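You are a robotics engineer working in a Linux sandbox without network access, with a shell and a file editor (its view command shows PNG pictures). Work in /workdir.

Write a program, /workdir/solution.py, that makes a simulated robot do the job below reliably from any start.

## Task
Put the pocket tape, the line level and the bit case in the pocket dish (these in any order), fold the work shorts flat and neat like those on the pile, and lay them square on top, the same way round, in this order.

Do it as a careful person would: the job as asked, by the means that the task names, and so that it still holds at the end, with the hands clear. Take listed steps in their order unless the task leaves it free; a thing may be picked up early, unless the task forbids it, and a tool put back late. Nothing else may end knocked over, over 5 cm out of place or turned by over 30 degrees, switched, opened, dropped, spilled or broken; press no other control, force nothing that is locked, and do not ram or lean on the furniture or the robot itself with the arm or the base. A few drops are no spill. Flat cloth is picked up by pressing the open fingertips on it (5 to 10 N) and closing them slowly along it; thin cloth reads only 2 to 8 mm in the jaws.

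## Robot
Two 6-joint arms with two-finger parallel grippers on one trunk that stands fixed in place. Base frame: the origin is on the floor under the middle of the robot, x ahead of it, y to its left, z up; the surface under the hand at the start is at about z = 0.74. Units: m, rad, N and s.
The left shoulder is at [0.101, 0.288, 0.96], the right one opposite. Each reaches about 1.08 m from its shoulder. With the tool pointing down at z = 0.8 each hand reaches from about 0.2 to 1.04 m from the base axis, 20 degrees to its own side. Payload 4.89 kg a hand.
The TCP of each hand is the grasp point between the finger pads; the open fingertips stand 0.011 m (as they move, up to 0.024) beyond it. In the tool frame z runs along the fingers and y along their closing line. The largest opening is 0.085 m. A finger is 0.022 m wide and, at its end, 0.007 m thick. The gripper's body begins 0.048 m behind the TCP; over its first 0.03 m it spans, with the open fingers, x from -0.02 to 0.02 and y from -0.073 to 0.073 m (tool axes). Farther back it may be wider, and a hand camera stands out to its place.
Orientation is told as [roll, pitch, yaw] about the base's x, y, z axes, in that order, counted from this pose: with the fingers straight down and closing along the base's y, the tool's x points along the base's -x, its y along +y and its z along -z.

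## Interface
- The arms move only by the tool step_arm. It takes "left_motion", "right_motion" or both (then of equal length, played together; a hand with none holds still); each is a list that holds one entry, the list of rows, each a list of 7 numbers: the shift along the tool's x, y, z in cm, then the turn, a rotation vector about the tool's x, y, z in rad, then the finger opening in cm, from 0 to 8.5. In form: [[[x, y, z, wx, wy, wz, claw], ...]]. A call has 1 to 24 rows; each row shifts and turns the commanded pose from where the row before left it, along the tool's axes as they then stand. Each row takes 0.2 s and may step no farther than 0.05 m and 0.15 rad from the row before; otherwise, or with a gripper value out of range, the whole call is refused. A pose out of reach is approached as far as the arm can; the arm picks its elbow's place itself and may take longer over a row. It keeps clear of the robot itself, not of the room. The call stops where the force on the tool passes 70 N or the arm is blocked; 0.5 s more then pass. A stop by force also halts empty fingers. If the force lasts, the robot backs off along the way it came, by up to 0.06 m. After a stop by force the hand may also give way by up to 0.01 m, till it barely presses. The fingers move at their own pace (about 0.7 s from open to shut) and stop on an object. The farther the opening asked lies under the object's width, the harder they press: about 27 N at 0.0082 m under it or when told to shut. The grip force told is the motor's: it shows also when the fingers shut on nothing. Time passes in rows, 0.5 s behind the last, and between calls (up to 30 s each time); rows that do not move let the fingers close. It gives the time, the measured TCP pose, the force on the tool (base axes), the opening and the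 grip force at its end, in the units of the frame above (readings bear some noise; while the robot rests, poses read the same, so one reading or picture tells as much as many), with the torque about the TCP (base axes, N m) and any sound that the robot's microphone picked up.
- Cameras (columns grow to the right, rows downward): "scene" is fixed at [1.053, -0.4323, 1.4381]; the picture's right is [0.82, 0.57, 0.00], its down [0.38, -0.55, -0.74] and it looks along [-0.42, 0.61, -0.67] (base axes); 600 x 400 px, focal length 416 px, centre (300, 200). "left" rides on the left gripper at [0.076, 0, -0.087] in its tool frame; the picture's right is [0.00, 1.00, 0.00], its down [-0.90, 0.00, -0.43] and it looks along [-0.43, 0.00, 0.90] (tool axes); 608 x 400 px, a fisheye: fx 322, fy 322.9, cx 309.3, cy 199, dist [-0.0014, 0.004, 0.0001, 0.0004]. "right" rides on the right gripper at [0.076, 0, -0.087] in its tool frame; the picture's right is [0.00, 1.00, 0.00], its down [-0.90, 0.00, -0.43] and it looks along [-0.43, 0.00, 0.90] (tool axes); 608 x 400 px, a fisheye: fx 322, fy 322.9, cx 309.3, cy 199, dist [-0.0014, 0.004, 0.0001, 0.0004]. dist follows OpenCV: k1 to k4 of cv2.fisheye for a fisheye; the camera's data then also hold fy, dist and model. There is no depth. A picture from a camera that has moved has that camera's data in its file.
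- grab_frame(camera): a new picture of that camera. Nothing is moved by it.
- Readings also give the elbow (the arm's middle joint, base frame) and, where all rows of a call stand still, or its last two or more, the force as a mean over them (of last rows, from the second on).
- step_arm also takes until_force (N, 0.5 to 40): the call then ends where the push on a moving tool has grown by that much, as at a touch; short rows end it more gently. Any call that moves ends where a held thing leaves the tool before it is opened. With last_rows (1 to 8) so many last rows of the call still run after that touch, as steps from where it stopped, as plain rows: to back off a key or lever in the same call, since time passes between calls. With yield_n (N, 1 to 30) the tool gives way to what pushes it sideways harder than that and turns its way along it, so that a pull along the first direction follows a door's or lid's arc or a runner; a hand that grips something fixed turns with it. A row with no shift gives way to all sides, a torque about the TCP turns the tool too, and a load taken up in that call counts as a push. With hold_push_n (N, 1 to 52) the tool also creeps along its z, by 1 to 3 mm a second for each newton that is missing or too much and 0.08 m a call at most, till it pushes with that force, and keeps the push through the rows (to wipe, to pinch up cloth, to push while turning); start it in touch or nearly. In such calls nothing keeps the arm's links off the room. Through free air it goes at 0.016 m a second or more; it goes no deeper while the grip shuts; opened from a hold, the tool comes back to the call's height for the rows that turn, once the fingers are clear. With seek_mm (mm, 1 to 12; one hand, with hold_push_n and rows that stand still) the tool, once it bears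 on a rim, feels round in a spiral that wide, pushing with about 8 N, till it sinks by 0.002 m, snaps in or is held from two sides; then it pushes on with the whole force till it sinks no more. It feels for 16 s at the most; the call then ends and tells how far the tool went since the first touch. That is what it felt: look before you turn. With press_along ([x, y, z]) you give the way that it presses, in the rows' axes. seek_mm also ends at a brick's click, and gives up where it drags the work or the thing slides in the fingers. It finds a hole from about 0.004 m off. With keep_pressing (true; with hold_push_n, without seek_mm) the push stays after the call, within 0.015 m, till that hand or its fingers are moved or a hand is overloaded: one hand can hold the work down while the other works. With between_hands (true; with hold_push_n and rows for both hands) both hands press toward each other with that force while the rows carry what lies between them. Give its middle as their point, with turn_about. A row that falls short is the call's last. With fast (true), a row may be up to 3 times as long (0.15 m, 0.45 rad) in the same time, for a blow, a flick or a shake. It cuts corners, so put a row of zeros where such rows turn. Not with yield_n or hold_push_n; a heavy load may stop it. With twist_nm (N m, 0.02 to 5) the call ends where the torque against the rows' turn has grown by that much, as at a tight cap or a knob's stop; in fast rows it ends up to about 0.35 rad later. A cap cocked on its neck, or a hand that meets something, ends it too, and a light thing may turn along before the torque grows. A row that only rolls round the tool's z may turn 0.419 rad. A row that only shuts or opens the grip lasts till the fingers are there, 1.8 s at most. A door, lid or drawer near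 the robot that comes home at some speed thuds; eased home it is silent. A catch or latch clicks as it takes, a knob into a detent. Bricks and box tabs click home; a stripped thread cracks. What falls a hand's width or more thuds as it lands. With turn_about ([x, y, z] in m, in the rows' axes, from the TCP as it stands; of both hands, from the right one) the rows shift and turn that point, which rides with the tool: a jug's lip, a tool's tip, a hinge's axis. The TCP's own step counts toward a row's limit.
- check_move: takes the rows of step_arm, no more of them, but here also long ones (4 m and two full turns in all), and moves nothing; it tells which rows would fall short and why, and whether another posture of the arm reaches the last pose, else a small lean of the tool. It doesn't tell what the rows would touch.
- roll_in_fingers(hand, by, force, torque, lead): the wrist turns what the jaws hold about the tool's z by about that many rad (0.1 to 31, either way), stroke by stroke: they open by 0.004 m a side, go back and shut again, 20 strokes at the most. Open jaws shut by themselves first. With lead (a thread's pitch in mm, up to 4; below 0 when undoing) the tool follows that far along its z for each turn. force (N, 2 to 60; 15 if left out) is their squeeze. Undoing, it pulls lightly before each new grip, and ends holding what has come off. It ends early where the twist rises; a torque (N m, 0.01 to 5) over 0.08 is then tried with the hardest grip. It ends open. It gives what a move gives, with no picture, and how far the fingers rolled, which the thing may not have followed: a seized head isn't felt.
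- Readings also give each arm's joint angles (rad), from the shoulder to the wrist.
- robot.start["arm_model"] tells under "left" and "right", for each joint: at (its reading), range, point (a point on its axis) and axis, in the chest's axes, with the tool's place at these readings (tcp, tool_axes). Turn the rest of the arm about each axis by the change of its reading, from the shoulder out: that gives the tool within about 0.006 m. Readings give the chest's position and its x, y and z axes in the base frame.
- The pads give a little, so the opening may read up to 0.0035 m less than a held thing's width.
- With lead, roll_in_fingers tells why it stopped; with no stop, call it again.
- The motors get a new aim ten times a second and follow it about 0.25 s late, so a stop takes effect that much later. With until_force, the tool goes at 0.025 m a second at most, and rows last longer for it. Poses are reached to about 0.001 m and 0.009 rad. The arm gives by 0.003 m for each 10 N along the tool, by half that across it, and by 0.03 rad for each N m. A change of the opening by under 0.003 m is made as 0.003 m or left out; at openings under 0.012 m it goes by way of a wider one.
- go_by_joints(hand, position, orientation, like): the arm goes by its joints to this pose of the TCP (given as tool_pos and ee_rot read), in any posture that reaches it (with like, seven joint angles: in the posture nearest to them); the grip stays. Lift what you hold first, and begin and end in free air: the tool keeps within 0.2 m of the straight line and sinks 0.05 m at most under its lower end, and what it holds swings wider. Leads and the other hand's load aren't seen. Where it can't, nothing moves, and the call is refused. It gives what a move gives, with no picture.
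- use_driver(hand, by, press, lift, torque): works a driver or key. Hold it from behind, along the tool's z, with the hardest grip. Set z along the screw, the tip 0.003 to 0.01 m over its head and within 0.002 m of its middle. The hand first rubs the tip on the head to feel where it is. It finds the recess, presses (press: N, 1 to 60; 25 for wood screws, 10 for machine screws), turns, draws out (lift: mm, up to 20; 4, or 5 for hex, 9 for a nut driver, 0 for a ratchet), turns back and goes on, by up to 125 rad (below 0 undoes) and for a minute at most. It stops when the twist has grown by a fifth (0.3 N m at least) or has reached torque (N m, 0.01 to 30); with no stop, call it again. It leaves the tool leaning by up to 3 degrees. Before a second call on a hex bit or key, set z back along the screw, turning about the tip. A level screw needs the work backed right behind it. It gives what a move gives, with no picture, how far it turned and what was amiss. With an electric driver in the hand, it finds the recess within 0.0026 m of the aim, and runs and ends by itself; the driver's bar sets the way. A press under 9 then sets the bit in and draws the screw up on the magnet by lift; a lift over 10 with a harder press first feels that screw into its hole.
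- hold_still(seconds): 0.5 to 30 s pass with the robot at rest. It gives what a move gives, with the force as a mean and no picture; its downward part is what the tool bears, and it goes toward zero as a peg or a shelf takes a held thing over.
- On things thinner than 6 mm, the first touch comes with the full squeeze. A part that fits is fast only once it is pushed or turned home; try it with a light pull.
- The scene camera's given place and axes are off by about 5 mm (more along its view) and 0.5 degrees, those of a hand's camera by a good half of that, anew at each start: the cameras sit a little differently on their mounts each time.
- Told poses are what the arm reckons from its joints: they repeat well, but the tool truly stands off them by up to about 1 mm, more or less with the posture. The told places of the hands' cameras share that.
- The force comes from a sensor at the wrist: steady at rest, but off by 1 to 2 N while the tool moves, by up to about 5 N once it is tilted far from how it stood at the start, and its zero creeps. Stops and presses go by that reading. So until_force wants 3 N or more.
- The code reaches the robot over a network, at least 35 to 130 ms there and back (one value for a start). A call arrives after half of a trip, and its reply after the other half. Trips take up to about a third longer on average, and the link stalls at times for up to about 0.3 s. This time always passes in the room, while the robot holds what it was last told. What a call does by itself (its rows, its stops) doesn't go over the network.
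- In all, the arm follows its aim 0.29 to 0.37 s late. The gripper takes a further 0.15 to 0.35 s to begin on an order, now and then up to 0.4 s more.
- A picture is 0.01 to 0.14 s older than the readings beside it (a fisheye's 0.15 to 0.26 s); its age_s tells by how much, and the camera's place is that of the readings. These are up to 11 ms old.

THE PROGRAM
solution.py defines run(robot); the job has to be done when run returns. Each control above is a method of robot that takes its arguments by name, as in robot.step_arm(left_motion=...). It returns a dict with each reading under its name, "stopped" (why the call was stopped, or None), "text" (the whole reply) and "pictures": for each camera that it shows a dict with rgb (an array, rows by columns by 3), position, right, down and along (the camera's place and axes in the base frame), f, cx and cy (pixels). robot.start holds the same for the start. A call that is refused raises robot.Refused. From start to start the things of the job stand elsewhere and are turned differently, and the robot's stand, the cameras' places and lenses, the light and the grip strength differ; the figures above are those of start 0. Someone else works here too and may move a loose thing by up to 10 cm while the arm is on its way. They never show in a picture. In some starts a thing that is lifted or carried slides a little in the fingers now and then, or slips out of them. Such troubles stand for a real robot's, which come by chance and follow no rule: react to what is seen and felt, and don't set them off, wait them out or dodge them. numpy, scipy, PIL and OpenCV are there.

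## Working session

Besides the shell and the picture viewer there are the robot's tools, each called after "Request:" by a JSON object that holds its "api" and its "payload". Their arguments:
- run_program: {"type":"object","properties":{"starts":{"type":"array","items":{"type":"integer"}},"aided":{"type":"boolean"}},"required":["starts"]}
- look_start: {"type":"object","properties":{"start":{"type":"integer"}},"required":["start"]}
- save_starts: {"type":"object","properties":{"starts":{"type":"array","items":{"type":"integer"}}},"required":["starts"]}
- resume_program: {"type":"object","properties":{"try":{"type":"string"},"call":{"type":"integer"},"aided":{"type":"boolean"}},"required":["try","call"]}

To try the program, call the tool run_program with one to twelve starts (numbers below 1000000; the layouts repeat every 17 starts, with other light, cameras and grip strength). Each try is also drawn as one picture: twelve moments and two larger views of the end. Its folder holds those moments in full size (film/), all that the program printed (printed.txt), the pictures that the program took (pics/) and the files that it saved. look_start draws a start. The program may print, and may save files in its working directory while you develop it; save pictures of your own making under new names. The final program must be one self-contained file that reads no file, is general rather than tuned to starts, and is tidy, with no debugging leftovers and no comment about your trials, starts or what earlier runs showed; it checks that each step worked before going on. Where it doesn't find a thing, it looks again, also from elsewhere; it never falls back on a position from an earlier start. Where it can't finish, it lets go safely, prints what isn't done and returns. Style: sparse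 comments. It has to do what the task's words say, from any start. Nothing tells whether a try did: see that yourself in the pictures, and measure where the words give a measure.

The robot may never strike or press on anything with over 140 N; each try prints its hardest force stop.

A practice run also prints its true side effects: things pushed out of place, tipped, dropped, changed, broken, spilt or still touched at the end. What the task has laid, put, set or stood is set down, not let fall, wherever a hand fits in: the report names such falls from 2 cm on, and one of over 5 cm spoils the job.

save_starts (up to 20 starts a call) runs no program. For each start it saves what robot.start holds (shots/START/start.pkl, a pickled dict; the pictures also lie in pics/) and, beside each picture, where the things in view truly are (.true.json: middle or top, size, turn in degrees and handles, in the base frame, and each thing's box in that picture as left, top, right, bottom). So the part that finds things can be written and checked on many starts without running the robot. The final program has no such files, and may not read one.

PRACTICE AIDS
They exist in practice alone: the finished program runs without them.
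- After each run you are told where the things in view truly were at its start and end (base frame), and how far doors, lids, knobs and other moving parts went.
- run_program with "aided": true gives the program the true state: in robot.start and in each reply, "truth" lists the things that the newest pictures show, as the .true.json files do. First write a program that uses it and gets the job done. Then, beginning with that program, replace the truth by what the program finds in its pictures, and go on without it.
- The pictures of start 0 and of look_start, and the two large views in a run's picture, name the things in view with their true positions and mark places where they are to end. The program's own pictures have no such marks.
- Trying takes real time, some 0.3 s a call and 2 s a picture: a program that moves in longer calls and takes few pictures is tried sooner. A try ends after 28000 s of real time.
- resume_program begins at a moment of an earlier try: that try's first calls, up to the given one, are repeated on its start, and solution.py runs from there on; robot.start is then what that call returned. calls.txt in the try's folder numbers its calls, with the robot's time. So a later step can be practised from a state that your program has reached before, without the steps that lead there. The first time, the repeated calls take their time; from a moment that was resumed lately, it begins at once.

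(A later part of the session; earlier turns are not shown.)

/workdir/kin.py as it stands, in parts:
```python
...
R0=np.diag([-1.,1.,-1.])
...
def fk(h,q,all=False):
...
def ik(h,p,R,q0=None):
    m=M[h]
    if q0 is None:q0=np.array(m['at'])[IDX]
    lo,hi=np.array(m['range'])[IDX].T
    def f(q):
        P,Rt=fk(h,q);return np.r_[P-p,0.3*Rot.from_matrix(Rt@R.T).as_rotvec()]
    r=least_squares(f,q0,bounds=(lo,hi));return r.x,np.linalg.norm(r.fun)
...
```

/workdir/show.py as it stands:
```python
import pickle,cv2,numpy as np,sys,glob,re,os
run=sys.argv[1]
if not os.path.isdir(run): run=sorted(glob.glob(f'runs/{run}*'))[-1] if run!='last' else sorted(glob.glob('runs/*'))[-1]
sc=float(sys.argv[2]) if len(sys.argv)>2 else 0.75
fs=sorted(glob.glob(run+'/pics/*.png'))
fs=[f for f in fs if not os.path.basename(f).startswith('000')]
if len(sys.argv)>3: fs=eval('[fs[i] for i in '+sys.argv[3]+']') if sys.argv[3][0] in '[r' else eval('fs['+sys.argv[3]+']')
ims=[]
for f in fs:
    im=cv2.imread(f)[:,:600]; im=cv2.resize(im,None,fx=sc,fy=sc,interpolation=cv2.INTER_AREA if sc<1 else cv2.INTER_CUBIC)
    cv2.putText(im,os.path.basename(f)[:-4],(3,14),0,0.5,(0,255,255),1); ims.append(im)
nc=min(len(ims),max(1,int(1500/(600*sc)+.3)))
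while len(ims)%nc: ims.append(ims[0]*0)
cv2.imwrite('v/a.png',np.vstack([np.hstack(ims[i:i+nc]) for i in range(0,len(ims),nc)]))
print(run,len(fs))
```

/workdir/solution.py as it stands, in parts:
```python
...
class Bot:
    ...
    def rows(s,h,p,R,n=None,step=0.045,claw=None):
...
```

```bash
cd /workdir; ls -ld --time-style=full-iso runs/*
```

```text
drwxr-xr-x 4 agent agent 4096 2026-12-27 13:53:03.301495944 +0000 runs/002_start1
drwxr-xr-x 4 agent agent 4096 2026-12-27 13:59:33.729478411 +0000 runs/003_start1
drwxr-xr-x 4 agent agent 4096 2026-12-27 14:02:32.033470403 +0000 runs/004_start0
drwxr-xr-x 4 agent agent 4096 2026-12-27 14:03:15.221468464 +0000 runs/004_start2
drwxr-xr-x 4 agent agent 4096 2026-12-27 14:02:36.269470213 +0000 runs/004_start3
drwxr-xr-x 4 agent agent 4096 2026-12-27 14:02:33.653470330 +0000 runs/004_start4
drwxr-xr-x 4 agent agent 4096 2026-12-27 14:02:33.189470351 +0000 runs/004_start5
drwxr-xr-x 4 agent agent 4096 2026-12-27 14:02:33.001470360 +0000 runs/004_start6
drwxr-xr-x 4 agent agent 4096 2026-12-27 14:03:18.341468324 +0000 runs/004_start7
drwxr-xr-x 4 agent agent 4096 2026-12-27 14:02:29.781470504 +0000 runs/004_start8
```

```bash
cd /workdir
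cat > geo.py <<'E'
import numpy as np,cv2
def project(c,P):
    d=np.asarray(P,float)-c['position']
    x,y,z=d@c['right'],d@c['down'],d@c['along']
    if c.get('model')=='fisheye':
        r=np.hypot(x,y)+1e-12;t=np.arctan2(r,z);k=c['dist']
        s=t*(1+k[0]*t**2+k[1]*t**4+k[2]*t**6+k[3]*t**8)/r
        return np.stack([c['cx']+c['f']*s*x,c['cy']+c['fy']*s*y],-1)
    z=np.maximum(z,1e-3)
    return np.stack([c['cx']+c['f']*x/z,c['cy']+c['f']*y/z],-1)
def ortho(c,x0,x1,y0,y1,z,res=0.002,grid=True):
    "view as the robot sees it from above: x up, y to the left"
    xs=np.arange(x1,x0,-res);ys=np.arange(y1,y0,-res)
    X,Y=np.meshgrid(xs,ys,indexing='ij')
    uv=project(c,np.stack([X,Y,np.full_like(X,z)],-1)).astype(np.float32)
    im=cv2.remap(np.ascontiguousarray(c['rgb'][:,:,::-1]),uv[...,0],uv[...,1],cv2.INTER_LINEAR)
    if grid:
        for x in np.arange(np.ceil(x0*10)/10,x1,.1):
            r=int(round((x1-x)/res));cv2.putText(im,f'{x:.1f}',(0,r),0,.35,(255,0,0),1)
            for y in np.arange(np.ceil(y0*10)/10,y1,.1):
                cv2.drawMarker(im,(int(round((y1-y)/res)),r),(255,0,0),cv2.MARKER_CROSS,5,1)
        for y in np.arange(np.ceil(y0*10)/10,y1,.1):
            cv2.putText(im,f'{y:.1f}',(int(round((y1-y)/res))-10,im.shape[0]-3),0,.35,(255,0,0),1)
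    return im
E
python3 -c "
import pickle,cv2,numpy as np
from geo import *
L=lambda s,n,c:pickle.load(open(f'runs/004_start{s}/{n}.pkl','rb'))['pictures'][c]
a=ortho(L(2,'shorts','right'),.5,1.4,-.6,.2,.744,.0015)
b=ortho(L(2,'pile','right'),.5,1.4,-1.15,-.45,.77,.0015)
c=ortho(L(2,'items','left'),.5,1.4,.0,.7,.745,.0015)
cv2.imwrite('v/a.png',np.hstack([c,a,b]))
"
```

```text
(no output)
```

View /workdir/v/a.png

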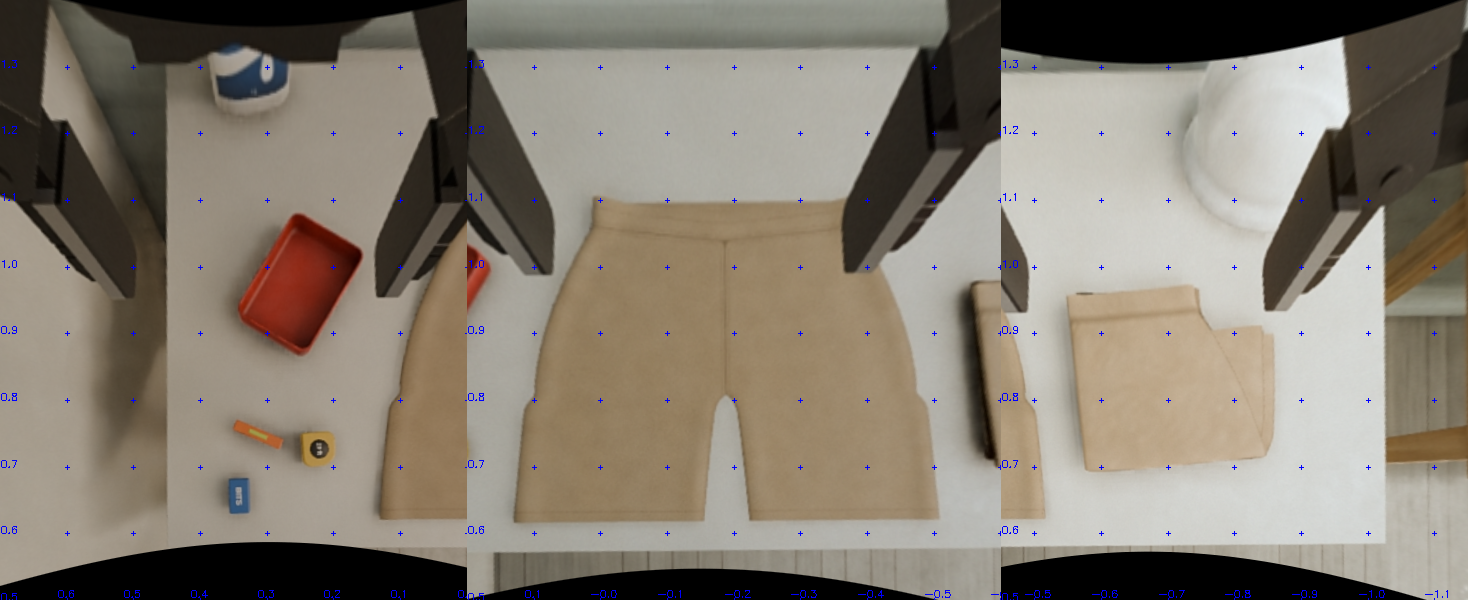

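Request:
{"api": "save_starts", "payload": {"starts": [17,18,19,20,21,22,23,24,25,26,27,28,29,30,31,32,33,34,35,36]}}

```text
shots/17: start.pkl, pics/000_scene.true.json, pics/000_right.true.json, pics/000_left.true.json
shots/18: start.pkl, pics/000_scene.true.json, pics/000_right.true.json, pics/000_left.true.json
shots/19: start.pkl, pics/000_scene.true.json, pics/000_right.true.json, pics/000_left.true.json
shots/20: start.pkl, pics/000_scene.true.json, pics/000_right.true.json, pics/000_left.true.json
shots/21: start.pkl, pics/000_scene.true.json, pics/000_right.true.json, pics/000_left.true.json
shots/22: start.pkl, pics/000_scene.true.json, pics/000_right.true.json, pics/000_left.true.json
shots/23: start.pkl, pics/000_scene.true.json, pics/000_right.true.json, pics/000_left.true.json
shots/24: start.pkl, pics/000_scene.true.json, pics/000_right.true.json, pics/000_left.true.json
shots/25: start.pkl, pics/000_scene.true.json, pics/000_right.true.json, pics/000_left.true.json
shots/26: start.pkl, pics/000_scene.true.json, pics/000_right.true.json, pics/000_left.true.json
shots/27: start.pkl, pics/000_scene.true.json, pics/000_right.true.json, pics/000_left.true.json
shots/28: start.pkl, pics/000_scene.true.json, pics/000_right.true.json, pics/000_left.true.json
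shots/29: start.pkl, pics/000_scene.true.json, pics/000_right.true.json, pics/000_left.true.json
shots/30: start.pkl, pics/000_scene.true.json, pics/000_right.true.json, pics/000_left.true.json
shots/31: start.pkl, pics/000_scene.true.json, pics/000_right.true.json, pics/000_left.true.json
shots/32: start.pkl, pics/000_scene.true.json, pics/000_right.true.json, pics/000_left.true.json
shots/33: start.pkl, pics/000_scene.true.json, pics/000_right.true.json, pics/000_left.true.json
shots/34: start.pkl, pics/000_scene.true.json, pics/000_right.true.json, pics/000_left.true.json
shots/35: start.pkl, pics/000_scene.true.json, pics/000_right.true.json, pics/000_left.true.json
shots/36: start.pkl, pics/000_scene.true.json, pics/000_right.true.json, pics/000_left.true.json
```

```bash
cd /workdir; python3 -c "
import pickle,json,numpy as np
from geo import *
for s in range(37):
    d=pickle.load(open(f'shots/{s}/start.pkl','rb'));c=d['pictures']['scene']
    T={t['name']:t for t in json.load(open(f'shots/{s}/pics/000_right.true.json'))['things']}
    uv=project(c,[[.8,-.2,.75],[.8,-.7,.77]]).round()
    print(s,c['position'].round(2),uv.tolist(),T['work shorts']['neck'][1],d['right_tool_pos'],d['left_tool_pos'],T.get('dish',{}).get('top'))
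"
```

```text
0 [ 1.05 -0.43  1.44] [[255.0, 368.0], [-83.0, 783.0]] -0.14 [0.6207, -0.1125, 1.003] [0.5427, 0.4292, 1.0553] [0.898, 0.254, 0.744]
1 [1.14 0.37 1.6 ] [[167.0, 186.0], [24.0, 113.0]] -0.14 [0.5535, -0.0879, 1.063] [0.6325, 0.4799, 0.9821] [0.869, 0.304, 0.744]
2 [ 0.93 -0.73  1.87] [[294.0, 338.0], [224.0, 613.0]] -0.19 [0.5427, -0.1396, 1.0581] [0.5435, 0.3615, 1.0487] [0.964, 0.249, 0.744]
3 [ 1.05 -0.82  1.61] [[283.0, 348.0], [139.0, 657.0]] -0.14 [0.5559, -0.072, 1.0467] [0.5031, 0.3187, 1.0735] [0.887, 0.253, 0.744]
4 [ 0.76 -0.49  1.59] [[329.0, 363.0], [334.0, 806.0]] -0.19 [0.5798, -0.1825, 1.0523] [0.6547, 0.3306, 1.0612] [0.953, 0.234, 0.744]
5 [ 0.91 -0.59  1.35] [[320.0, 352.0], [98.0, 940.0]] -0.19 [0.5769, -0.1675, 1.0774] [0.5074, 0.3201, 1.069] [0.82, 0.207, 0.744]
6 [1.22 0.15 1.6 ] [[140.0, 260.0], [-98.0, 249.0]] -0.14 [0.5548, -0.0822, 1.0051] [0.6005, 0.4595, 1.066] [0.901, 0.25, 0.744]
7 [ 1.01 -0.72  1.85] [[286.0, 328.0], [180.0, 593.0]] -0.19 [0.6248, -0.1624, 1.0106] [0.5449, 0.2606, 1.0157] [0.893, 0.253, 0.744]
8 [ 1.06 -0.42  1.55] [[227.0, 397.0], [-69.0, 823.0]] -0.09 [0.5597, -0.0344, 1.0411] [0.5945, 0.4531, 1.027] [0.959, 0.355, 0.744]
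9 [ 1.1  -0.6   1.38] [[256.0, 347.0], [-89.0, 776.0]] -0.19 [0.5439, -0.1354, 1.0801] [0.601, 0.2835, 1.0637] [0.956, 0.234, 0.744]
10 [1.12 0.34 1.61] [[179.0, 171.0], [31.0, 79.0]] -0.19 [0.6124, -0.1851, 0.9992] [0.4462, 0.3394, 1.03] [0.849, 0.261, 0.744]
11 [ 1.08 -0.87  1.62] [[291.0, 346.0], [143.0, 627.0]] -0.14 [0.538, -0.1576, 1.0026] [0.2791, 0.5678, 0.9782] [0.941, 0.267, 0.744]
12 [ 1.15 -0.25  1.63] [[212.0, 338.0], [-78.0, 528.0]] -0.19 [0.625, -0.1224, 1.0605] [0.6206, 0.3599, 0.9751] [0.922, 0.257, 0.744]
13 [ 0.94 -0.72  1.87] [[301.0, 336.0], [219.0, 607.0]] -0.19 [0.6671, -0.1818, 1.0077] [0.5536, 0.3011, 1.08] [0.955, 0.235, 0.744]
14 [ 1.21 -0.36  1.51] [[218.0, 338.0], [-121.0, 568.0]] -0.19 [0.5437, -0.1366, 1.0286] [0.6989, 0.3356, 1.0336] [0.934, 0.203, 0.744]
15 [ 1.14 -0.43  1.49] [[242.0, 343.0], [-73.0, 635.0]] -0.19 [0.5453, -0.1312, 0.9735] [0.5999, 0.3831, 1.0655] [0.899, 0.247, 0.744]
16 [ 1.18 -0.18  1.55] [[175.0, 365.0], [-170.0, 555.0]] -0.09 [0.5595, -0.0357, 1.0602] [0.5105, 0.4736, 1.0475] [0.917, 0.314, 0.744]
17 [ 1.17 -0.03  1.6 ] [[143.0, 340.0], [-182.0, 446.0]] -0.14 [0.6215, -0.1617, 1.0034] [0.5648, 0.4207, 1.0676] [0.898, 0.254, 0.744]
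18 [ 1.18 -0.21  1.54] [[189.0, 349.0], [-161.0, 534.0]] -0.14 [0.6121, -0.1635, 1.0412] [0.5664, 0.4219, 1.0181] [0.869, 0.304, 0.744]
19 [ 1.17 -0.91  1.58] [[265.0, 321.0], [103.0, 565.0]] -0.19 [0.5983, -0.1123, 0.9823] [0.6553, 0.3602, 1.0655] [0.964, 0.249, 0.744]
20 [ 0.69 -0.79  1.74] [[332.0, 356.0], [378.0, 681.0]] -0.14 [0.5418, -0.1442, 1.0038] [0.5293, 0.337, 1.0106] [0.887, 0.253, 0.744]
21 [ 0.99 -0.83  1.71] [[291.0, 331.0], [192.0, 618.0]] -0.19 [0.5376, -0.1571, 0.9756] [0.5426, 0.3435, 0.979] [0.953, 0.234, 0.744]
22 [ 1.08 -0.31  1.51] [[253.0, 339.0], [-49.0, 560.0]] -0.19 [0.6358, -0.1364, 1.0539] [0.5721, 0.3791, 1.0696] [0.82, 0.207, 0.744]
23 [ 1.09 -0.48  1.37] [[235.0, 369.0], [-195.0, 873.0]] -0.14 [0.6375, -0.1701, 1.0282] [0.5914, 0.4777, 0.9779] [0.901, 0.25, 0.744]
24 [ 1.09 -0.43  1.55] [[251.0, 344.0], [-30.0, 654.0]] -0.19 [0.578, -0.1495, 0.9758] [0.6693, 0.3485, 0.9767] [0.893, 0.253, 0.744]
25 [ 0.81 -0.43  1.61] [[312.0, 416.0], [255.0, 921.0]] -0.09 [0.5577, -0.0554, 1.0377] [0.5021, 0.4621, 1.0592] [0.959, 0.355, 0.744]
26 [1.13 0.42 1.61] [[211.0, 167.0], [106.0, 81.0]] -0.19 [0.5817, -0.1189, 1.0232] [0.5799, 0.3089, 1.0114] [0.956, 0.234, 0.744]
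27 [ 1.19 -0.23  1.54] [[212.0, 335.0], [-106.0, 488.0]] -0.19 [0.5948, -0.1156, 1.0462] [0.5025, 0.3817, 1.0249] [0.849, 0.261, 0.744]
28 [ 1.06 -0.46  1.43] [[248.0, 369.0], [-113.0, 818.0]] -0.14 [0.6194, -0.1395, 1.0245] [0.6131, 0.4662, 1.0025] [0.941, 0.267, 0.744]
29 [ 1.15 -0.3   1.62] [[222.0, 340.0], [-61.0, 551.0]] -0.19 [0.5454, -0.1315, 0.9788] [0.528, 0.2967, 1.0677] [0.922, 0.257, 0.744]
30 [ 0.85 -0.62  1.45] [[319.0, 358.0], [227.0, 886.0]] -0.19 [0.6386, -0.1865, 1.0571] [0.5633, 0.3554, 1.0498] [0.955, 0.235, 0.744]
31 [ 0.99 -0.64  1.37] [[288.0, 352.0], [21.0, 879.0]] -0.19 [0.5367, -0.1616, 1.0091] [0.5085, 0.3408, 0.9918] [0.934, 0.203, 0.744]
32 [ 1.16 -0.36  1.52] [[226.0, 339.0], [-104.0, 594.0]] -0.19 [0.5466, -0.1238, 1.0091] [0.6733, 0.3968, 1.0072] [0.899, 0.247, 0.744]
33 [ 0.85 -0.44  1.53] [[300.0, 416.0], [178.0, 1013.0]] -0.09 [0.5592, -0.0236, 1.0278] [0.6488, 0.4489, 1.0228] [0.917, 0.314, 0.744]
34 [ 1.01 -0.47  1.41] [[272.0, 371.0], [-56.0, 861.0]] -0.14 [0.5543, -0.084, 1.0805] [0.5702, 0.4618, 1.0719] [0.898, 0.254, 0.744]
35 [ 1.06 -0.52  1.31] [[260.0, 370.0], [-201.0, 942.0]] -0.14 [0.5459, -0.1259, 0.9832] [0.5248, 0.3683, 1.0674] [0.869, 0.304, 0.744]
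36 [ 0.8  -0.71  1.4 ] [[331.0, 360.0], [304.0, 923.0]] -0.19 [0.5441, -0.1358, 1.0455] [0.7042, 0.3456, 0.9885] [0.964, 0.249, 0.744]
```

```bash
cd /workdir; cat >> kin.py <<'E'
def tool(yaw=0,lean=0,az=0):
    ax=np.array([np.sin(az),-np.cos(az),0])
    return (Rot.from_rotvec(ax*lean)*Rot.from_euler('z',yaw)).as_matrix()@R0
def caps(h,q):
    P,Rt,p=fk(h,q,True)
    sh=p[1];ax=sh-p[0];ax/=np.linalg.norm(ax)
    el=p[2];w1=p[3];w2=p[4];wc=P-Rt[:,2]*0.242
    cam=P+Rt@np.array([.076,0,-.087])
    return [(sh,el+ax*.131,.06),(el+ax*.131,el,.06),(el,w1,.045),(w1,w2,.045),(w2,wc,.045),(wc,P-Rt[:,2]*.06,.045),(P-Rt[:,2]*.06,P,.025),(cam,cam,.03)]
def clear(ql,qr):
    t=np.linspace(0,1,12)[:,None];best=(9,)
    for i,(a,b,r) in enumerate(caps('left',ql)):
        for j,(c,d,s) in enumerate(caps('right',qr)):
            D=np.linalg.norm((a+(b-a)*t)[:,None]-(c+(d-c)*t)[None],axis=-1).min()-r-s
            best=min(best,(round(D,3),i,j))
    return best
E
cat > t1.py <<'E'
from kin import *
BL=np.array([.06,.42]);BR=np.array([.06,-.42])
for yc in(-.19,-.09):
 for d in (.13,.17,.2):
  for ll,lr in ((.5,.4),(.7,.5),(.9,.5),(.9,.7)):
    out=[];ql=qr=None
    for f in np.linspace(0,np.pi,7):
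        A=np.array([.635-d,yc+.29*np.cos(f),.77+.28*np.sin(f)]);B=np.array([1.085-d,yc+.175*np.cos(f),.77+.17*np.sin(f)])
        a=np.arctan2(*(A[:2]-BL)[::-1]);b=np.arctan2(*(B[:2]-BR)[::-1])
        ql,e1=ik('left',A,tool(0,ll*min(1,f/1.5),-np.pi/2+.3),ql);qr,e2=ik('right',B,tool(0,lr,0.1),qr)
        out.append(f'{clear(ql,qr)[0]:.2f}'+('!L' if e1>1e-3 else '')+('!R' if e2>1e-3 else ''))
    print(yc,d,ll,lr,*out)
E
python3 t1.py
```

```text
-0.19 0.13 0.5 0.4 0.18 0.18 0.12 0.04 -0.01 -0.00 0.07
-0.19 0.13 0.7 0.5 0.18 0.20 0.14 0.07 0.02 0.02 0.09
-0.19 0.13 0.9 0.5 0.18 0.20 0.15 0.08 0.05 0.05 0.12
-0.19 0.13 0.9 0.7 0.18 0.18 0.16 0.09 0.05 0.05 0.11
-0.19 0.17 0.5 0.4 0.19 0.18 0.13 0.06 -0.01 0.01 0.08
-0.19 0.17 0.7 0.5 0.19 0.20 0.15 0.08 0.02 0.03 0.09
-0.19 0.17 0.9 0.5 0.19 0.21 0.17 0.09 0.06 0.05 0.12
-0.19 0.17 0.9 0.7 0.18 0.19 0.17 0.10 0.06 0.05 0.11
-0.19 0.2 0.5 0.4 0.20 0.19 0.14 0.06 -0.01 0.01 0.08
-0.19 0.2 0.7 0.5 0.20 0.20 0.16 0.08 0.03 0.02 0.09
-0.19 0.2 0.9 0.5 0.20 0.21 0.17 0.09 0.06 0.05 0.11
-0.19 0.2 0.9 0.7 0.18 0.19 0.17 0.10 0.06 0.04 0.10
-0.09 0.13 0.5 0.4 0.22!R 0.22!R 0.15 0.07 0.02 -0.00 0.07
-0.09 0.13 0.7 0.5 0.21!R 0.22 0.17 0.10 0.05 0.04 0.10
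-0.09 0.13 0.9 0.5 0.21!R 0.22 0.18 0.11 0.07 0.07 0.13
-0.09 0.13 0.9 0.7 0.19 0.19 0.17 0.12 0.08 0.07 0.13
-0.09 0.17 0.5 0.4 0.23 0.23 0.17 0.09 0.03 0.01 0.08
-0.09 0.17 0.7 0.5 0.21 0.22 0.19 0.12 0.06 0.05 0.10
-0.09 0.17 0.9 0.5 0.21 0.22 0.19 0.13 0.08 0.08 0.13
-0.09 0.17 0.9 0.7 0.19 0.19 0.17 0.14 0.08 0.08 0.13
-0.09 0.2 0.5 0.4 0.23 0.23 0.18 0.10 0.03 0.02 0.08
-0.09 0.2 0.7 0.5 0.21 0.22 0.20 0.13 0.07 0.05 0.10
-0.09 0.2 0.9 0.5 0.21 0.22 0.20 0.14 0.08 0.08 0.13
-0.09 0.2 0.9 0.7 0.19 0.19 0.18 0.14 0.08 0.08 0.12
```

```bash
cd /workdir; cat > lib1.py <<'E'
import numpy as np, cv2, pickle, json
from scipy.spatial.transform import Rotation as Rot
DOWN=np.diag([-1.,1.,-1.])
TABLE=0.74
BASE={'left':np.array([.06,.42]),'right':np.array([.06,-.42])}
def tool(yaw=0,lean=0,az=0):
    ax=np.array([np.sin(az),-np.cos(az),0])
    return (Rot.from_rotvec(ax*lean)*Rot.from_euler('z',yaw)).as_matrix()@DOWN
def tip(claw): return float(np.interp(claw,[0,2,4,5,6,7,8.5],[.024,.024,.0225,.021,.019,.0165,.011]))
def V(*a): return np.array(a,float)
def unit(a): return V(np.cos(a),np.sin(a))
class Rig:
    def __init__(s,robot):
        s.r=robot; s.last=robot.start; s.aim={}; s.n=0
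        for h in BASE:
            op=s.last[h+'_opening']*100
            s.aim[h]=(*s.pose(h),0.0 if s.last[h+'_gripper_force']>10 else min(8.5,round(op,1)))
    def pose(s,h):
        return np.array(s.last[h+'_tool_pos']), Rot.from_euler('xyz',s.last[h+'_ee_rot']).as_matrix()@DOWN
    def log(s,tag):
        r=s.last
        print(tag,r['time_s'],*[f"{h[0]} {r[h+'_tool_pos']} F{r[h+'_force']} op {r[h+'_opening']}" for h in BASE],r['stopped'] or '')
    def play(s,paths,**opt):
        n=len(next(iter(paths.values())))
        for i in range(0,n,24):
            args={}
            for h,path in paths.items():
                p0,R0,_=s.aim[h];rows=[]
                for p,R,c in path[i:i+24]:
                    rows.append([float(v) for v in (*(R0.T@(p-p0)*100),*Rot.from_matrix(R0.T@R).as_rotvec(),c)]);p0,R0=p,R
                args[h+'_motion']=[rows]; s.aim[h]=(p0,R0,c)
            s.last=s.r.step_arm(**args,**opt); s.n+=1
            for h in paths:
                p,R=s.pose(h);p0,R0,c=s.aim[h]
                p=p-np.array(s.last[h+'_force'])*[.00015,.00015,.0003]
                if opt or np.linalg.norm(p-p0)>.003:
                    if not opt: print('off',h,(p-p0).round(4),s.last['text'][-200:] if np.linalg.norm(p-p0)>.01 else '')
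                    p0=p
                if Rot.from_matrix(R0.T@R).magnitude()>.04: R0=R
                s.aim[h]=(p0,R0,c)
            if s.last['stopped']:
                if 'until_force' not in opt: print('STOP',s.last['stopped'])
                return False
        return True
    def trace(s,ways,step=.048):
        cur={h:s.aim[h] for h in ways};paths={h:[] for h in ways}
        for k in range(len(next(iter(ways.values())))):
            n=1;nxt={}
            for h in ways:
                w=ways[h][k]
                p,R,c=[a if b is None else b for a,b in zip(cur[h],w[:3])];p=np.array(p,float)
                rv=Rot.from_matrix(cur[h][1].T@R).as_rotvec();nxt[h]=(p,R,c,rv)
                n=max(n,np.linalg.norm(p-cur[h][0])/(w[3] if len(w)>3 else step),np.linalg.norm(rv)/.145)
            n=int(np.ceil(n-1e-6))
            for h in ways:
                p,R,c,rv=nxt[h];p0,R0,_=cur[h]
                paths[h]+=[(p0+(p-p0)*t,R0@Rot.from_rotvec(rv*t).as_matrix(),c) for t in np.arange(1,n+1)/n]
                cur[h]=(p,R,c)
        return paths
    def go(s,step=.048,**ways): return s.play(s.trace(ways,step))
    def snap(s,c,name=None):
        r=s.r.grab_frame(camera=c); s.n+=1
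        if name:
            pickle.dump(r,open(name+'.pkl','wb'))
            for t in r.get('truth',[]):
                if t['name']=='work shorts': print(' ',name,'call',s.n,{k:t[k] for k in('own_corners','neck','top_z','lies_open')})
        return r
    def pinch(s,grips,force=7,steps=8):
        "grips: hand -> (xy of the open jaws' middle, R, opening, xy shift while closing, z of the surface)"
        s.go(**{h:[(s.at(xy,z+.03,R,c),R,c),(s.at(xy,z+.004,R,c),R,c,.03)] for h,(xy,R,c,sh,z) in grips.items()})
        s.play({h:[s.aim[h]] for h in grips},hold_push_n=force) if all(g[1][2,2]<-.999 for g in grips.values()) and 0 else None
        R=next(iter(grips.values()))[1]
        paths={}
        for h,(xy,R,c,sh,z) in grips.items():
            p=s.aim[h][0]
            paths[h]=[(p,R,c)]+[(p+V(*sh,0)*t,R,c*(1-t)) for t in np.arange(1,steps+1)/steps]+[(p+V(*sh,0),R,0)]*2
        opt={} if R[2,2]<-.999 else {'press_along':[float(v) for v in R.T@V(0,0,-1)]}
        s.play(paths,hold_push_n=force,**opt); s.log('pinch')
    @staticmethod
    def at(xy,z,R,c):
        "TCP that puts the fingertips' lowest edge at xy, z"
        low=R[:,2]*tip(c)
        if abs(R[2,0])>.02: low=low-np.sign(R[2,0])*R[:,0]*.011*min(1,abs(R[2,0])/.15)
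        return V(*xy,z)-low
def which(robot,table):
    for k,v in table.items():
        if np.allclose(robot.start['right_tool_pos'],v,atol=2e-3): return k
def truth(r,name): return [t for t in r['truth'] if t['name']==name]
E
python3 - <<'E'
import pickle
T={s:pickle.load(open(f'/workdir/shots/{s}/start.pkl','rb'))['right_tool_pos'] for s in range(37)}
open('/workdir/lib1.py','a').write('STARTS='+repr(T)+'\n')
E
cat > exp1.py <<'E'
def run(robot):
    b=Rig(robot); sid=which(robot,STARTS)
    claw,inset,d={1:(4,.008,.16),10:(4,-.003,.16),26:(3,.008,.14),6:(5,.008,.16),8:(3,.003,.17),7:(4,.014,.2)}[sid]
    print(sid,claw,inset,d)
    yc=truth(robot.start,'work shorts')[0]['neck'][1]
    R=tool();g=claw/100
    v=.315-inset-g/2
    b.go(left=[(V(.64,yc+v,.86),R,claw)],right=[(V(.64,yc-v,.86),R,claw)])
    b.pinch({'left':((.64,yc+v),R,claw,(0,-g/2),.744),'right':((.64,yc-v),R,claw,(0,g/2),.744)})
    v-=g/2
    b.snap('left')
    b.go(left=[(V(.63,yc+v,.775),R,0),(V(.64-d,yc+v,.772),R,0)],right=[(V(.63,yc-v,.775),R,0),(V(.64-d,yc-v,.772),R,0)],step=.025)
    b.log('dragged')
    b.go(right=[(None,None,4)]*3+[(V(.64-d,yc-v-.01,.85),R,4),(V(.7,yc-.05,1.12),tool(0,.2,np.pi),8.5)])
    r=b.snap('right','dragged'); t=truth(r,'work shorts')[0]
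    w=np.array(t['own_corners'][3][:2]); yc2=t['neck'][1]
    lean=.45;az=.2
    R=tool(az,lean,az);n=unit(az+np.pi/2)
    xy=w+V(-.022,0)-n*(inset+g/2)
    b.go(right=[(b.at(xy,.83,R,claw),R,claw)])
    b.pinch({'right':(xy,R,claw,-n*g/2,.744)})
    b.snap('right')
    B=xy-n*g/2;rb=B[1]-yc2;ra=v
    L=[];Rr=[]
    for f in np.linspace(0,np.pi,13)[1:]:
        k=np.sin(f)*(.8+.17*np.sin(f)**4)
        Rl=tool(0,.9*min(1,f/1.5),-np.pi/2+.3);R2=tool(az*(1-f/np.pi),lean,az*(1-f/np.pi))
        L.append((V(.64-d,yc+ra*np.cos(f),.756+ra*k)-Rl[:,2]*.024,Rl,0))
        Rr.append((b.at((B[0],yc2+rb*np.cos(f)),.756+rb*k,R2,0),R2,0))
    b.go(left=L[:6],right=Rr[:6],step=.035); b.snap('scene');b.snap('left')
    b.go(left=L[6:],right=Rr[6:],step=.035); b.log('over'); b.snap('right')
    pl,Rl,_=b.aim['left'];pr,R2,_=b.aim['right']
    b.go(left=[(None,None,4)]*3+[(pl+V(0,-.04,.01),None,4),(pl+V(0,-.04,.05),None,4),(V(.5,.1,1.0),tool(),8.5)],
         right=[(None,None,4)]*3+[(pr+V(0,-.045,0),None,4),(pr+V(0,-.045,.05),None,4),(V(.75,yc-.2,1.05),tool(0,.2,np.pi),8.5)],step=.048)
    b.go(right=[(V(.68,yc-.15,1.1),tool(0,.25,np.pi),8.5)])
    b.snap('right','half'); b.log('end')
E
cat lib1.py exp1.py > solution.py
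```

```text
(no output)
```

Request:
{"api": "run_program", "payload": {"starts": [1,10,26,6,8,7], "aided": true}}

```text
start 1: the program ran to its end; ended at 37 s after 19 calls; force stops 0; side effects: none; picture: runs/006_start1/film.png
truly, at the start (base frame, m): pocket tape middle [0.722, 0.221, 0.752], turned 10.0 degrees; dish top [0.869, 0.304, 0.744], turned -72.0 degrees; line level middle [0.711, 0.303, 0.749], turned -30.0 degrees; bit case middle [0.737, 0.435, 0.749], turned 79.0 degrees; work shorts middle [0.858, -0.14, 0.743], its own corners (two of the hem, then the upper outer ends) [[0.62, 0.177, 0.747], [0.62, -0.457, 0.746], [1.1, -0.338, 0.747], [1.099, 0.055, 0.751]], the middle of its top edge [1.1, -0.14, 0.742], 100% lying open; pocket dish middle [0.869, 0.304, 0.755], turned -72.0 degrees
truly, at the end (base frame, m): pocket tape middle [0.722, 0.221, 0.752], turned 10.0 degrees; dish top [0.869, 0.304, 0.744], turned -72.0 degrees; line level middle [0.711, 0.303, 0.749], turned -30.0 degrees; bit case middle [0.737, 0.435, 0.749], turned 79.0 degrees; work shorts middle [0.716, -0.286, 0.735], its own corners (two of the hem, then the upper outer ends) [[0.538, -0.377, 0.649], [0.563, -0.45, 0.632], [0.943, -0.339, 0.745], [0.936, -0.301, 0.78]], the middle of its top edge [0.942, -0.153, 0.756], 40% lying open
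1 4 0.008 0.16
pinch 8.3 l [0.6403, 0.1269, 0.7662] F[-0.2, 2.9, 7.5] op 0.0044 r [0.6404, -0.4075, 0.7669] F[0.7, -2.0, 6.4] op 0.0044 
dragged 10.6 l [0.4795, 0.1265, 0.7709] F[0.7, 0.4, -1.0] op 0.0023 r [0.4802, -0.4065, 0.7705] F[0.9, 0.4, -0.5] op 0.0044 
  dragged call 7 {'own_corners': [[0.463, 0.123, 0.734], [0.558, -0.449, 0.631], [0.941, -0.344, 0.745], [0.941, 0.052, 0.75]], 'neck': [0.942, -0.144, 0.742], 'top_z': 0.761, 'lies_open': 0.86}
pinch 22.6 l [0.4796, 0.1275, 0.7713] F[2.2, -0.2, -0.2] op 0.0023 r [0.928, 0.0055, 0.77] F[-3.1, 1.9, 6.2] op 0.006 
off right [ 0.0006 -0.0011 -0.0032] 
over 29.8 l [0.4738, -0.3886, 0.7709] F[1.8, 0.4, -2.5] op 0.0023 r [0.9279, -0.2927, 0.783] F[-0.9, -1.8, 1.1] op 0.0052 
  half call 19 {'own_corners': [[0.538, -0.377, 0.649], [0.563, -0.45, 0.632], [0.943, -0.339, 0.745], [0.936, -0.301, 0.78]], 'neck': [0.942, -0.153, 0.756], 'top_z': 0.78, 'lies_open': 0.4}
end 37.0 l [0.4991, 0.0998, 0.9993] F[0.2, -0.3, -0.6] op 0.0853 r [0.679, -0.2895, 1.0987] F[0.3, 0.5, -0.1] op 0.0853

start 10: the program ran to its end; ended at 31 s after 19 calls; force stops 0; side effects: none; picture: runs/006_start10/film.png
truly, at the start (base frame, m): pocket tape middle [0.637, 0.377, 0.752], turned 68.0 degrees; dish top [0.849, 0.261, 0.744], turned -117.0 degrees; line level middle [0.624, 0.256, 0.749], turned 88.0 degrees; bit case middle [0.68, 0.188, 0.749], turned 18.0 degrees; work shorts middle [0.858, -0.19, 0.743], its own corners (two of the hem, then the upper outer ends) [[0.62, 0.127, 0.747], [0.62, -0.507, 0.746], [1.1, -0.388, 0.747], [1.099, 0.005, 0.751]], the middle of its top edge [1.1, -0.19, 0.742], 100% lying open
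truly, at the end (base frame, m): pocket tape middle [0.637, 0.377, 0.752], turned 68.0 degrees; dish top [0.849, 0.261, 0.744], turned -117.0 degrees; line level middle [0.624, 0.256, 0.749], turned 88.0 degrees; bit case middle [0.68, 0.188, 0.749], turned 18.0 degrees; work shorts middle [0.813, -0.205, 0.742], its own corners (two of the hem, then the upper outer ends) [[0.612, 0.125, 0.746], [0.545, -0.487, 0.72], [1.027, -0.431, 0.745], [1.074, -0.039, 0.749]], the middle of its top edge [1.051, -0.233, 0.742], 100% lying open
eck': [1.051, -0.233, 0.742], 'top_z': 0.757, 'lies_open': 1.0}
off right [-0.0629 -0.0328  0.0451] ); short by 0.041 m and 0.052 rad)
right joints allow a turn about the tool's z of: [2.967, -2.967]
chest position: [-0.0, 0.0001, 0.96]
chest axes: [[1.0, 0.0, 0.0], [0.0, 1.0, 0.0], [0.0, 0.0, 1.0]]
off right [-0.0597 -0.0304  0.1193] ); short by 0.032 m and 0.017 rad)
right joints allow a turn about the tool's z of: [2.967, -2.967]
chest position: [-0.0, 0.0001, 0.96]
chest axes: [[1.0, 0.0, 0.0], [0.0, 1.0, 0.0], [0.0, 0.0, 1.0]]
pinch 21.7 l [0.5592, 0.0881, 0.7722] F[0.3, 0.1, -0.3] op 0.0 r [1.0005, -0.106, 0.8684] F[-0.1, -0.4, 0.1] op 0.0 
off left [ 0.031   0.2559 -0.2256]  of: [3.316, -2.618]
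right joints allow a turn about the tool's z of: [2.967, -2.967]
chest position: [-0.0, 0.0001, 0.96]
chest axes: [[1.0, 0.0001, -0.0001], [-0.0001, 1.0, 0.0], [0.0001, 0.0, 1.0]]
off right [-0.0329  0.139  -0.0926]  of: [3.316, -2.618]
right joints allow a turn about the tool's z of: [2.967, -2.967]
chest position: [-0.0, 0.0001, 0.96]
chest axes: [[1.0, 0.0001, -0.0001], [-0.0001, 1.0, 0.0], [0.0001, 0.0, 1.0]]
off left [0.0092 0.311  0.1881]  z of: [3.665, -0.698]
right joints allow a turn about the tool's z of: [2.967, -2.967]
chest position: [-0.0, -0.0, 0.96]
chest axes: [[1.0, -0.0001, 0.0], [0.0001, 1.0, 0.0001], [0.0, -0.0001, 1.0]]
off right [-0.0077  0.1617  0.1232]  z of: [3.665, -0.698]
right joints allow a turn about the tool's z of: [2.967, -2.967]
chest position: [-0.0, -0.0, 0.96]
chest axes: [[1.0, -0.0001, 0.0], [0.0001, 1.0, 0.0001], [0.0, -0.0001, 1.0]]
over 26.0 l [0.4837, -0.1389, 0.9585] F[0.2, 1.2, -1.8] op 0.0 r [1.051, -0.2291, 0.9057] F[-1.0, -0.2, 0.2] op 0.0 
off left [-0.0165 -0.2477 -0.039 ]  of: [3.665, -2.269]
right joints allow a turn about the tool's z of: [3.142, -2.967]
chest position: [-0.0, 0.0002, 0.96]
chest axes: [[1.0, -0.0001, 0.0], [0.0001, 1.0, -0.0001], [0.0, 0.0001, 1.0]]
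off right [ 0.3011  0.1164 -0.1437]  of: [3.665, -2.269]
right joints allow a turn about the tool's z of: [3.142, -2.967]
chest position: [-0.0, 0.0002, 0.96]
chest axes: [[1.0, -0.0001, 0.0], [0.0001, 1.0, -0.0001], [0.0, 0.0001, 1.0]]
  half call 19 {'own_corners': [[0.612, 0.125, 0.746], [0.545, -0.487, 0.72], [1.027, -0.431, 0.745], [1.074, -0.039, 0.749]], 'neck': [1.051, -0.233, 0.742], 'top_z': 0.757, 'lies_open': 1.0}
end 31.0 l [0.4835, -0.1476, 0.9606] F[0.4, 1.3, -1.4] op 0.04 r [0.6796, -0.3415, 1.0997] F[0.5, 0.3, 0.3] op 0.0852

start 26: the program ran to its end; ended at 36 s after 19 calls; force stops 0; side effects: none; picture: runs/006_start26/film.png
truly, at the start (base frame, m): pocket tape middle [0.74, 0.167, 0.752], turned 41.0 degrees; dish top [0.956, 0.234, 0.744], turned -89.0 degrees; line level middle [0.738, 0.287, 0.749], turned 111.0 degrees; bit case middle [0.639, 0.171, 0.749], turned -25.0 degrees; work shorts middle [0.858, -0.19, 0.743], its own corners (two of the hem, then the upper outer ends) [[0.62, 0.127, 0.747], [0.62, -0.507, 0.746], [1.1, -0.388, 0.747], [1.099, 0.005, 0.751]], the middle of its top edge [1.1, -0.19, 0.742], 100% lying open
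truly, at the end (base frame, m): pocket tape middle [0.74, 0.167, 0.752], turned 41.0 degrees; dish top [0.956, 0.234, 0.744], turned -89.0 degrees; line level middle [0.738, 0.287, 0.749], turned 111.0 degrees; bit case middle [0.639, 0.171, 0.749], turned -25.0 degrees; work shorts middle [0.726, -0.326, 0.737], its own corners (two of the hem, then the upper outer ends) [[0.525, -0.438, 0.668], [0.562, -0.494, 0.648], [0.959, -0.386, 0.745], [0.948, -0.338, 0.774]], the middle of its top edge [0.957, -0.187, 0.744], 44% lying open
26 3 0.008 0.14
pinch 8.3 l [0.6409, 0.0867, 0.7663] F[-0.1, 2.1, 8.1] op 0.0019 r [0.6412, -0.4674, 0.7667] F[0.2, -2.1, 6.2] op 0.0015 
dragged 10.5 l [0.4994, 0.0871, 0.7708] F[0.7, -0.5, 0.2] op 0.0019 r [0.4989, -0.4669, 0.7707] F[0.9, 0.2, -0.2] op 0.0015 
  dragged call 7 {'own_corners': [[0.479, 0.091, 0.733], [0.554, -0.494, 0.649], [0.958, -0.389, 0.745], [0.958, 0.006, 0.75]], 'neck': [0.959, -0.19, 0.742], 'top_z': 0.757, 'lies_open': 0.9}
pinch 21.7 l [0.4991, 0.0871, 0.7711] F[0.7, -0.4, 0.4] op 0.0019 r [0.9416, -0.0288, 0.7692] F[-2.4, 0.5, 7.6] op 0.0019 
over 29.4 l [0.4935, -0.4488, 0.7703] F[-1.5, 2.8, -0.1] op 0.0019 r [0.9433, -0.3506, 0.7807] F[-1.0, -1.2, 0.1] op 0.0019 
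off right [ 0.0003 -0.0022 -0.0023] 
  half call 19 {'own_corners': [[0.525, -0.438, 0.668], [0.562, -0.494, 0.648], [0.959, -0.386, 0.745], [0.948, -0.338, 0.774]], 'neck': [0.957, -0.187, 0.744], 'top_z': 0.78, 'lies_open': 0.44}
end 35.9 l [0.4983, 0.1003, 0.9988] F[-0.4, -0.4, 0.1] op 0.0851 r [0.68, -0.3397, 1.0997] F[0.5, 0.5, 0.2] op 0.0851

start 6: the program ran to its end; ended at 35 s after 19 calls; force stops 0; side effects: none; picture: runs/006_start6/film.png
truly, at the start (base frame, m): pocket tape middle [0.858, 0.43, 0.752], turned -127.0 degrees; dish top [0.901, 0.25, 0.744], turned -83.0 degrees; line level middle [0.747, 0.335, 0.749], turned 70.0 degrees; bit case middle [0.624, 0.287, 0.749], turned 172.0 degrees; work shorts middle [0.858, -0.14, 0.743], its own corners (two of the hem, then the upper outer ends) [[0.62, 0.177, 0.747], [0.62, -0.457, 0.746], [1.1, -0.338, 0.747], [1.099, 0.055, 0.751]], the middle of its top edge [1.1, -0.14, 0.742], 100% lying open
truly, at the end (base frame, m): pocket tape middle [0.858, 0.43, 0.752], turned -127.0 degrees; dish top [0.901, 0.25, 0.744], turned -83.0 degrees; line level middle [0.747, 0.335, 0.749], turned 70.0 degrees; bit case middle [0.624, 0.287, 0.749], turned 172.0 degrees; work shorts middle [0.712, -0.284, 0.734], its own corners (two of the hem, then the upper outer ends) [[0.535, -0.37, 0.641], [0.573, -0.424, 0.622], [0.935, -0.338, 0.745], [0.938, -0.288, 0.777]], the middle of its top edge [0.939, -0.15, 0.757], 39% lying open
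6 5 0.008 0.16
pinch 8.4 l [0.6401, 0.1166, 0.7668] F[0.0, -0.4, 7.2] op 0.0043 r [0.6413, -0.3983, 0.7661] F[-0.4, -1.8, 6.1] op 0.0065 
dragged 10.7 l [0.4796, 0.1174, 0.77] F[0.4, -0.3, -0.7] op 0.0041 r [0.4797, -0.3964, 0.7712] F[0.3, 1.2, -1.2] op 0.0024 
  dragged call 7 {'own_corners': [[0.462, 0.133, 0.748], [0.545, -0.426, 0.627], [0.936, -0.338, 0.745], [0.938, 0.058, 0.75]], 'neck': [0.938, -0.138, 0.742], 'top_z': 0.763, 'lies_open': 0.86}
pinch 21.6 l [0.48, 0.117, 0.7702] F[2.5, -1.0, -0.6] op 0.0041 r [0.9271, 0.0036, 0.7685] F[-4.2, 3.4, 6.0] op 0.0077 
off right [-0.0002 -0.0012 -0.0036] 
over 28.4 l [0.4737, -0.379, 0.7707] F[0.4, 2.1, 3.3] op 0.0041 r [0.9267, -0.2768, 0.7826] F[-3.0, -0.1, 1.8] op 0.0041 
  half call 19 {'own_corners': [[0.535, -0.37, 0.641], [0.573, -0.424, 0.622], [0.935, -0.338, 0.745], [0.938, -0.288, 0.777]], 'neck': [0.939, -0.15, 0.757], 'top_z': 0.777, 'lies_open': 0.39}
end 34.7 l [0.4987, 0.1006, 0.9986] F[0.0, -0.7, -0.4] op 0.0852 r [0.6798, -0.2896, 1.0997] F[-0.9, 0.1, 0.3] op 0.0852

start 8: the program crashed; ended at 18 s after 10 calls; force stops 0; side effects: none; picture: runs/006_start8/film.png
truly, at the start (base frame, m): pocket tape middle [0.652, 0.387, 0.752], turned 39.0 degrees; dish top [0.959, 0.355, 0.744], turned -72.0 degrees; line level middle [0.772, 0.4, 0.749], turned -32.0 degrees; bit case middle [0.725, 0.302, 0.749], turned -115.0 degrees; work shorts middle [0.858, -0.09, 0.743], its own corners (two of the hem, then the upper outer ends) [[0.62, 0.227, 0.747], [0.62, -0.407, 0.746], [1.1, -0.288, 0.747], [1.099, 0.105, 0.751]], the middle of its top edge [1.1, -0.09, 0.742], 100% lying open
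truly, at the end (base frame, m): pocket tape middle [0.652, 0.387, 0.752], turned 39.0 degrees; dish top [0.959, 0.355, 0.744], turned -72.0 degrees; line level middle [0.772, 0.4, 0.749], turned -32.0 degrees; bit case middle [0.725, 0.302, 0.749], turned -115.0 degrees; work shorts middle [0.858, -0.09, 0.742], its own corners (two of the hem, then the upper outer ends) [[0.62, 0.222, 0.743], [0.62, -0.403, 0.743], [1.1, -0.289, 0.745], [1.099, 0.106, 0.75]], the middle of its top edge [1.1, -0.09, 0.742], 100% lying open; pocket dish middle [0.959, 0.355, 0.755], turned -72.0 degrees
03 0.17
pinch 8.8 l [0.6404, 0.1923, 0.7666] F[-0.3, 3.0, 6.6] op 0.0013 r [0.6407, -0.3727, 0.7659] F[-0.3, -2.6, 6.6] op 0.0 
off left [ 1.07e-01 -1.00e-04  6.00e-04]  [-0.0001, -0.0001, 0.96]
chest axes: [[1.0, 0.0, 0.0001], [0.0, 1.0, 0.0], [-0.0001, 0.0, 1.0]]
stopped in row 4 (right hand): the held thing left the tool; the commanded pose is now the measured one
off right [ 0.1072 -0.0003  0.0014]  [-0.0001, -0.0001, 0.96]
chest axes: [[1.0, 0.0, 0.0001], [0.0, 1.0, 0.0], [-0.0001, 0.0, 1.0]]
stopped in row 4 (right hand): the held thing left the tool; the commanded pose is now the measured one
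STOP stopped in row 4 (right hand): the held thing left the tool; the commanded pose is now the measured one
dragged 10.3 l [0.577, 0.192, 0.7724] F[0.3, 0.7, -0.8] op 0.0007 r [0.5772, -0.3723, 0.7735] F[0.2, -0.1, 0.2] op 0.0 stopped in row 4 (right hand): the held thing left the tool; the commanded pose is now the measured one
  dragged call 7 {'own_corners': [[0.62, 0.222, 0.743], [0.62, -0.403, 0.743], [1.1, -0.289, 0.745], [1.099, 0.106, 0.75]], 'neck': [1.1, -0.09, 0.742], 'top_z': 0.757, 'lies_open': 1.0}
off right [-0.1929 -0.1134  0.1323]  by 0.024 m and 0.035 rad)
right joints allow a turn about the tool's z of: [2.793, -3.142]
chest position: [-0.0, -0.0001, 0.96]
chest axes: [[1.0, 0.0001, 0.0], [-0.0001, 1.0, 0.0], [0.0, 0.0, 1.0]]
off right [-0.1869 -0.1102  0.2072] ; short by 0.032 m and 0.035 rad)
right joints allow a turn about the tool's z of: [2.793, -3.142]
chest position: [-0.0, -0.0001, 0.96]
chest axes: [[1.0, 0.0, 0.0], [0.0, 1.0, 0.0], [0.0, 0.0, 1.0]]
Traceback (most recent call last):
  File "solution.py", line 110, in run
    b.pinch({'right':(xy,R,claw,-n*g/2,.744)})
    ~~~~~~~^^^^^^^^^^^^^^^^^^^^^^^^^^^^^^^^^^^
  File "solution.py", line 78, in pinch
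    s.play(paths,hold_push_n=force,**opt); s.log('pinch')
    ~~~~~~^^^^^^^^^^^^^^^^^^^^^^^^^^^^^^^
  File "solution.py", line 32, in play
    s.last=s.r.step_arm(**args,**opt); s.n+=1
           ~~~~~~~~~~~~^^^^^^^^^^^^^^
Refused: row 1 steps farther than a row can; nothing moved

start 7: the program ran to its end; ended at 35 s after 19 calls; force stops 0; side effects: none; picture: runs/006_start7/film.png
truly, at the start (base frame, m): pocket tape middle [0.685, 0.25, 0.752], turned 74.0 degrees; dish top [0.893, 0.253, 0.744], turned -65.0 degrees; line level middle [0.724, 0.326, 0.749], turned -10.0 degrees; bit case middle [0.62, 0.162, 0.749], turned 69.0 degrees; work shorts middle [0.858, -0.19, 0.743], its own corners (two of the hem, then the upper outer ends) [[0.62, 0.127, 0.746], [0.62, -0.507, 0.746], [1.1, -0.388, 0.747], [1.099, 0.005, 0.75]], the middle of its top edge [1.1, -0.19, 0.742], 100% lying open; pocket dish middle [0.893, 0.253, 0.755], turned -65.0 degrees
truly, at the end (base frame, m): pocket tape middle [0.685, 0.25, 0.752], turned 74.0 degrees; dish top [0.893, 0.253, 0.744], turned -65.0 degrees; line level middle [0.724, 0.326, 0.749], turned -10.0 degrees; bit case middle [0.62, 0.162, 0.749], turned 69.0 degrees; work shorts middle [0.682, -0.318, 0.722], its own corners (two of the hem, then the upper outer ends) [[0.523, -0.408, 0.597], [0.564, -0.485, 0.592], [0.902, -0.38, 0.745], [0.885, -0.331, 0.775]], the middle of its top edge [0.898, -0.18, 0.743], 38% lying open
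7 4 0.014 0.2
pinch 6.8 l [0.6409, 0.0716, 0.7664] F[0.5, 3.1, 6.5] op 0.0044 r [0.6405, -0.4522, 0.7669] F[-0.2, -2.8, 6.3] op 0.0044 
dragged 9.6 l [0.4394, 0.0706, 0.7699] F[0.7, -0.1, -0.1] op 0.0023 r [0.4395, -0.4501, 0.7699] F[0.5, 0.0, 0.7] op 0.0023 
  dragged call 7 {'own_corners': [[0.424, 0.067, 0.73], [0.564, -0.484, 0.592], [0.901, -0.384, 0.745], [0.899, 0.011, 0.75]], 'neck': [0.901, -0.185, 0.742], 'top_z': 0.759, 'lies_open': 0.8}
pinch 21.3 l [0.4395, 0.0705, 0.7703] F[1.0, 0.0, -0.5] op 0.0023 r [0.8867, -0.0402, 0.7692] F[-3.2, 3.6, 6.3] op 0.0085 
over 28.5 l [0.4341, -0.4333, 0.7699] F[-0.2, 1.8, 0.4] op 0.0023 r [0.8869, -0.3281, 0.7802] F[-2.1, 1.0, 0.7] op 0.008 
  half call 19 {'own_corners': [[0.523, -0.408, 0.597], [0.564, -0.485, 0.592], [0.902, -0.38, 0.745], [0.885, -0.331, 0.775]], 'neck': [0.898, -0.18, 0.743], 'top_z': 0.78, 'lies_open': 0.38}
end 35.1 l [0.4991, 0.0996, 0.9985] F[-0.1, 0.0, -0.3] op 0.0851 r [0.6796, -0.3399, 1.0972] F[-0.4, -0.8, -1.1] op 0.0851
```

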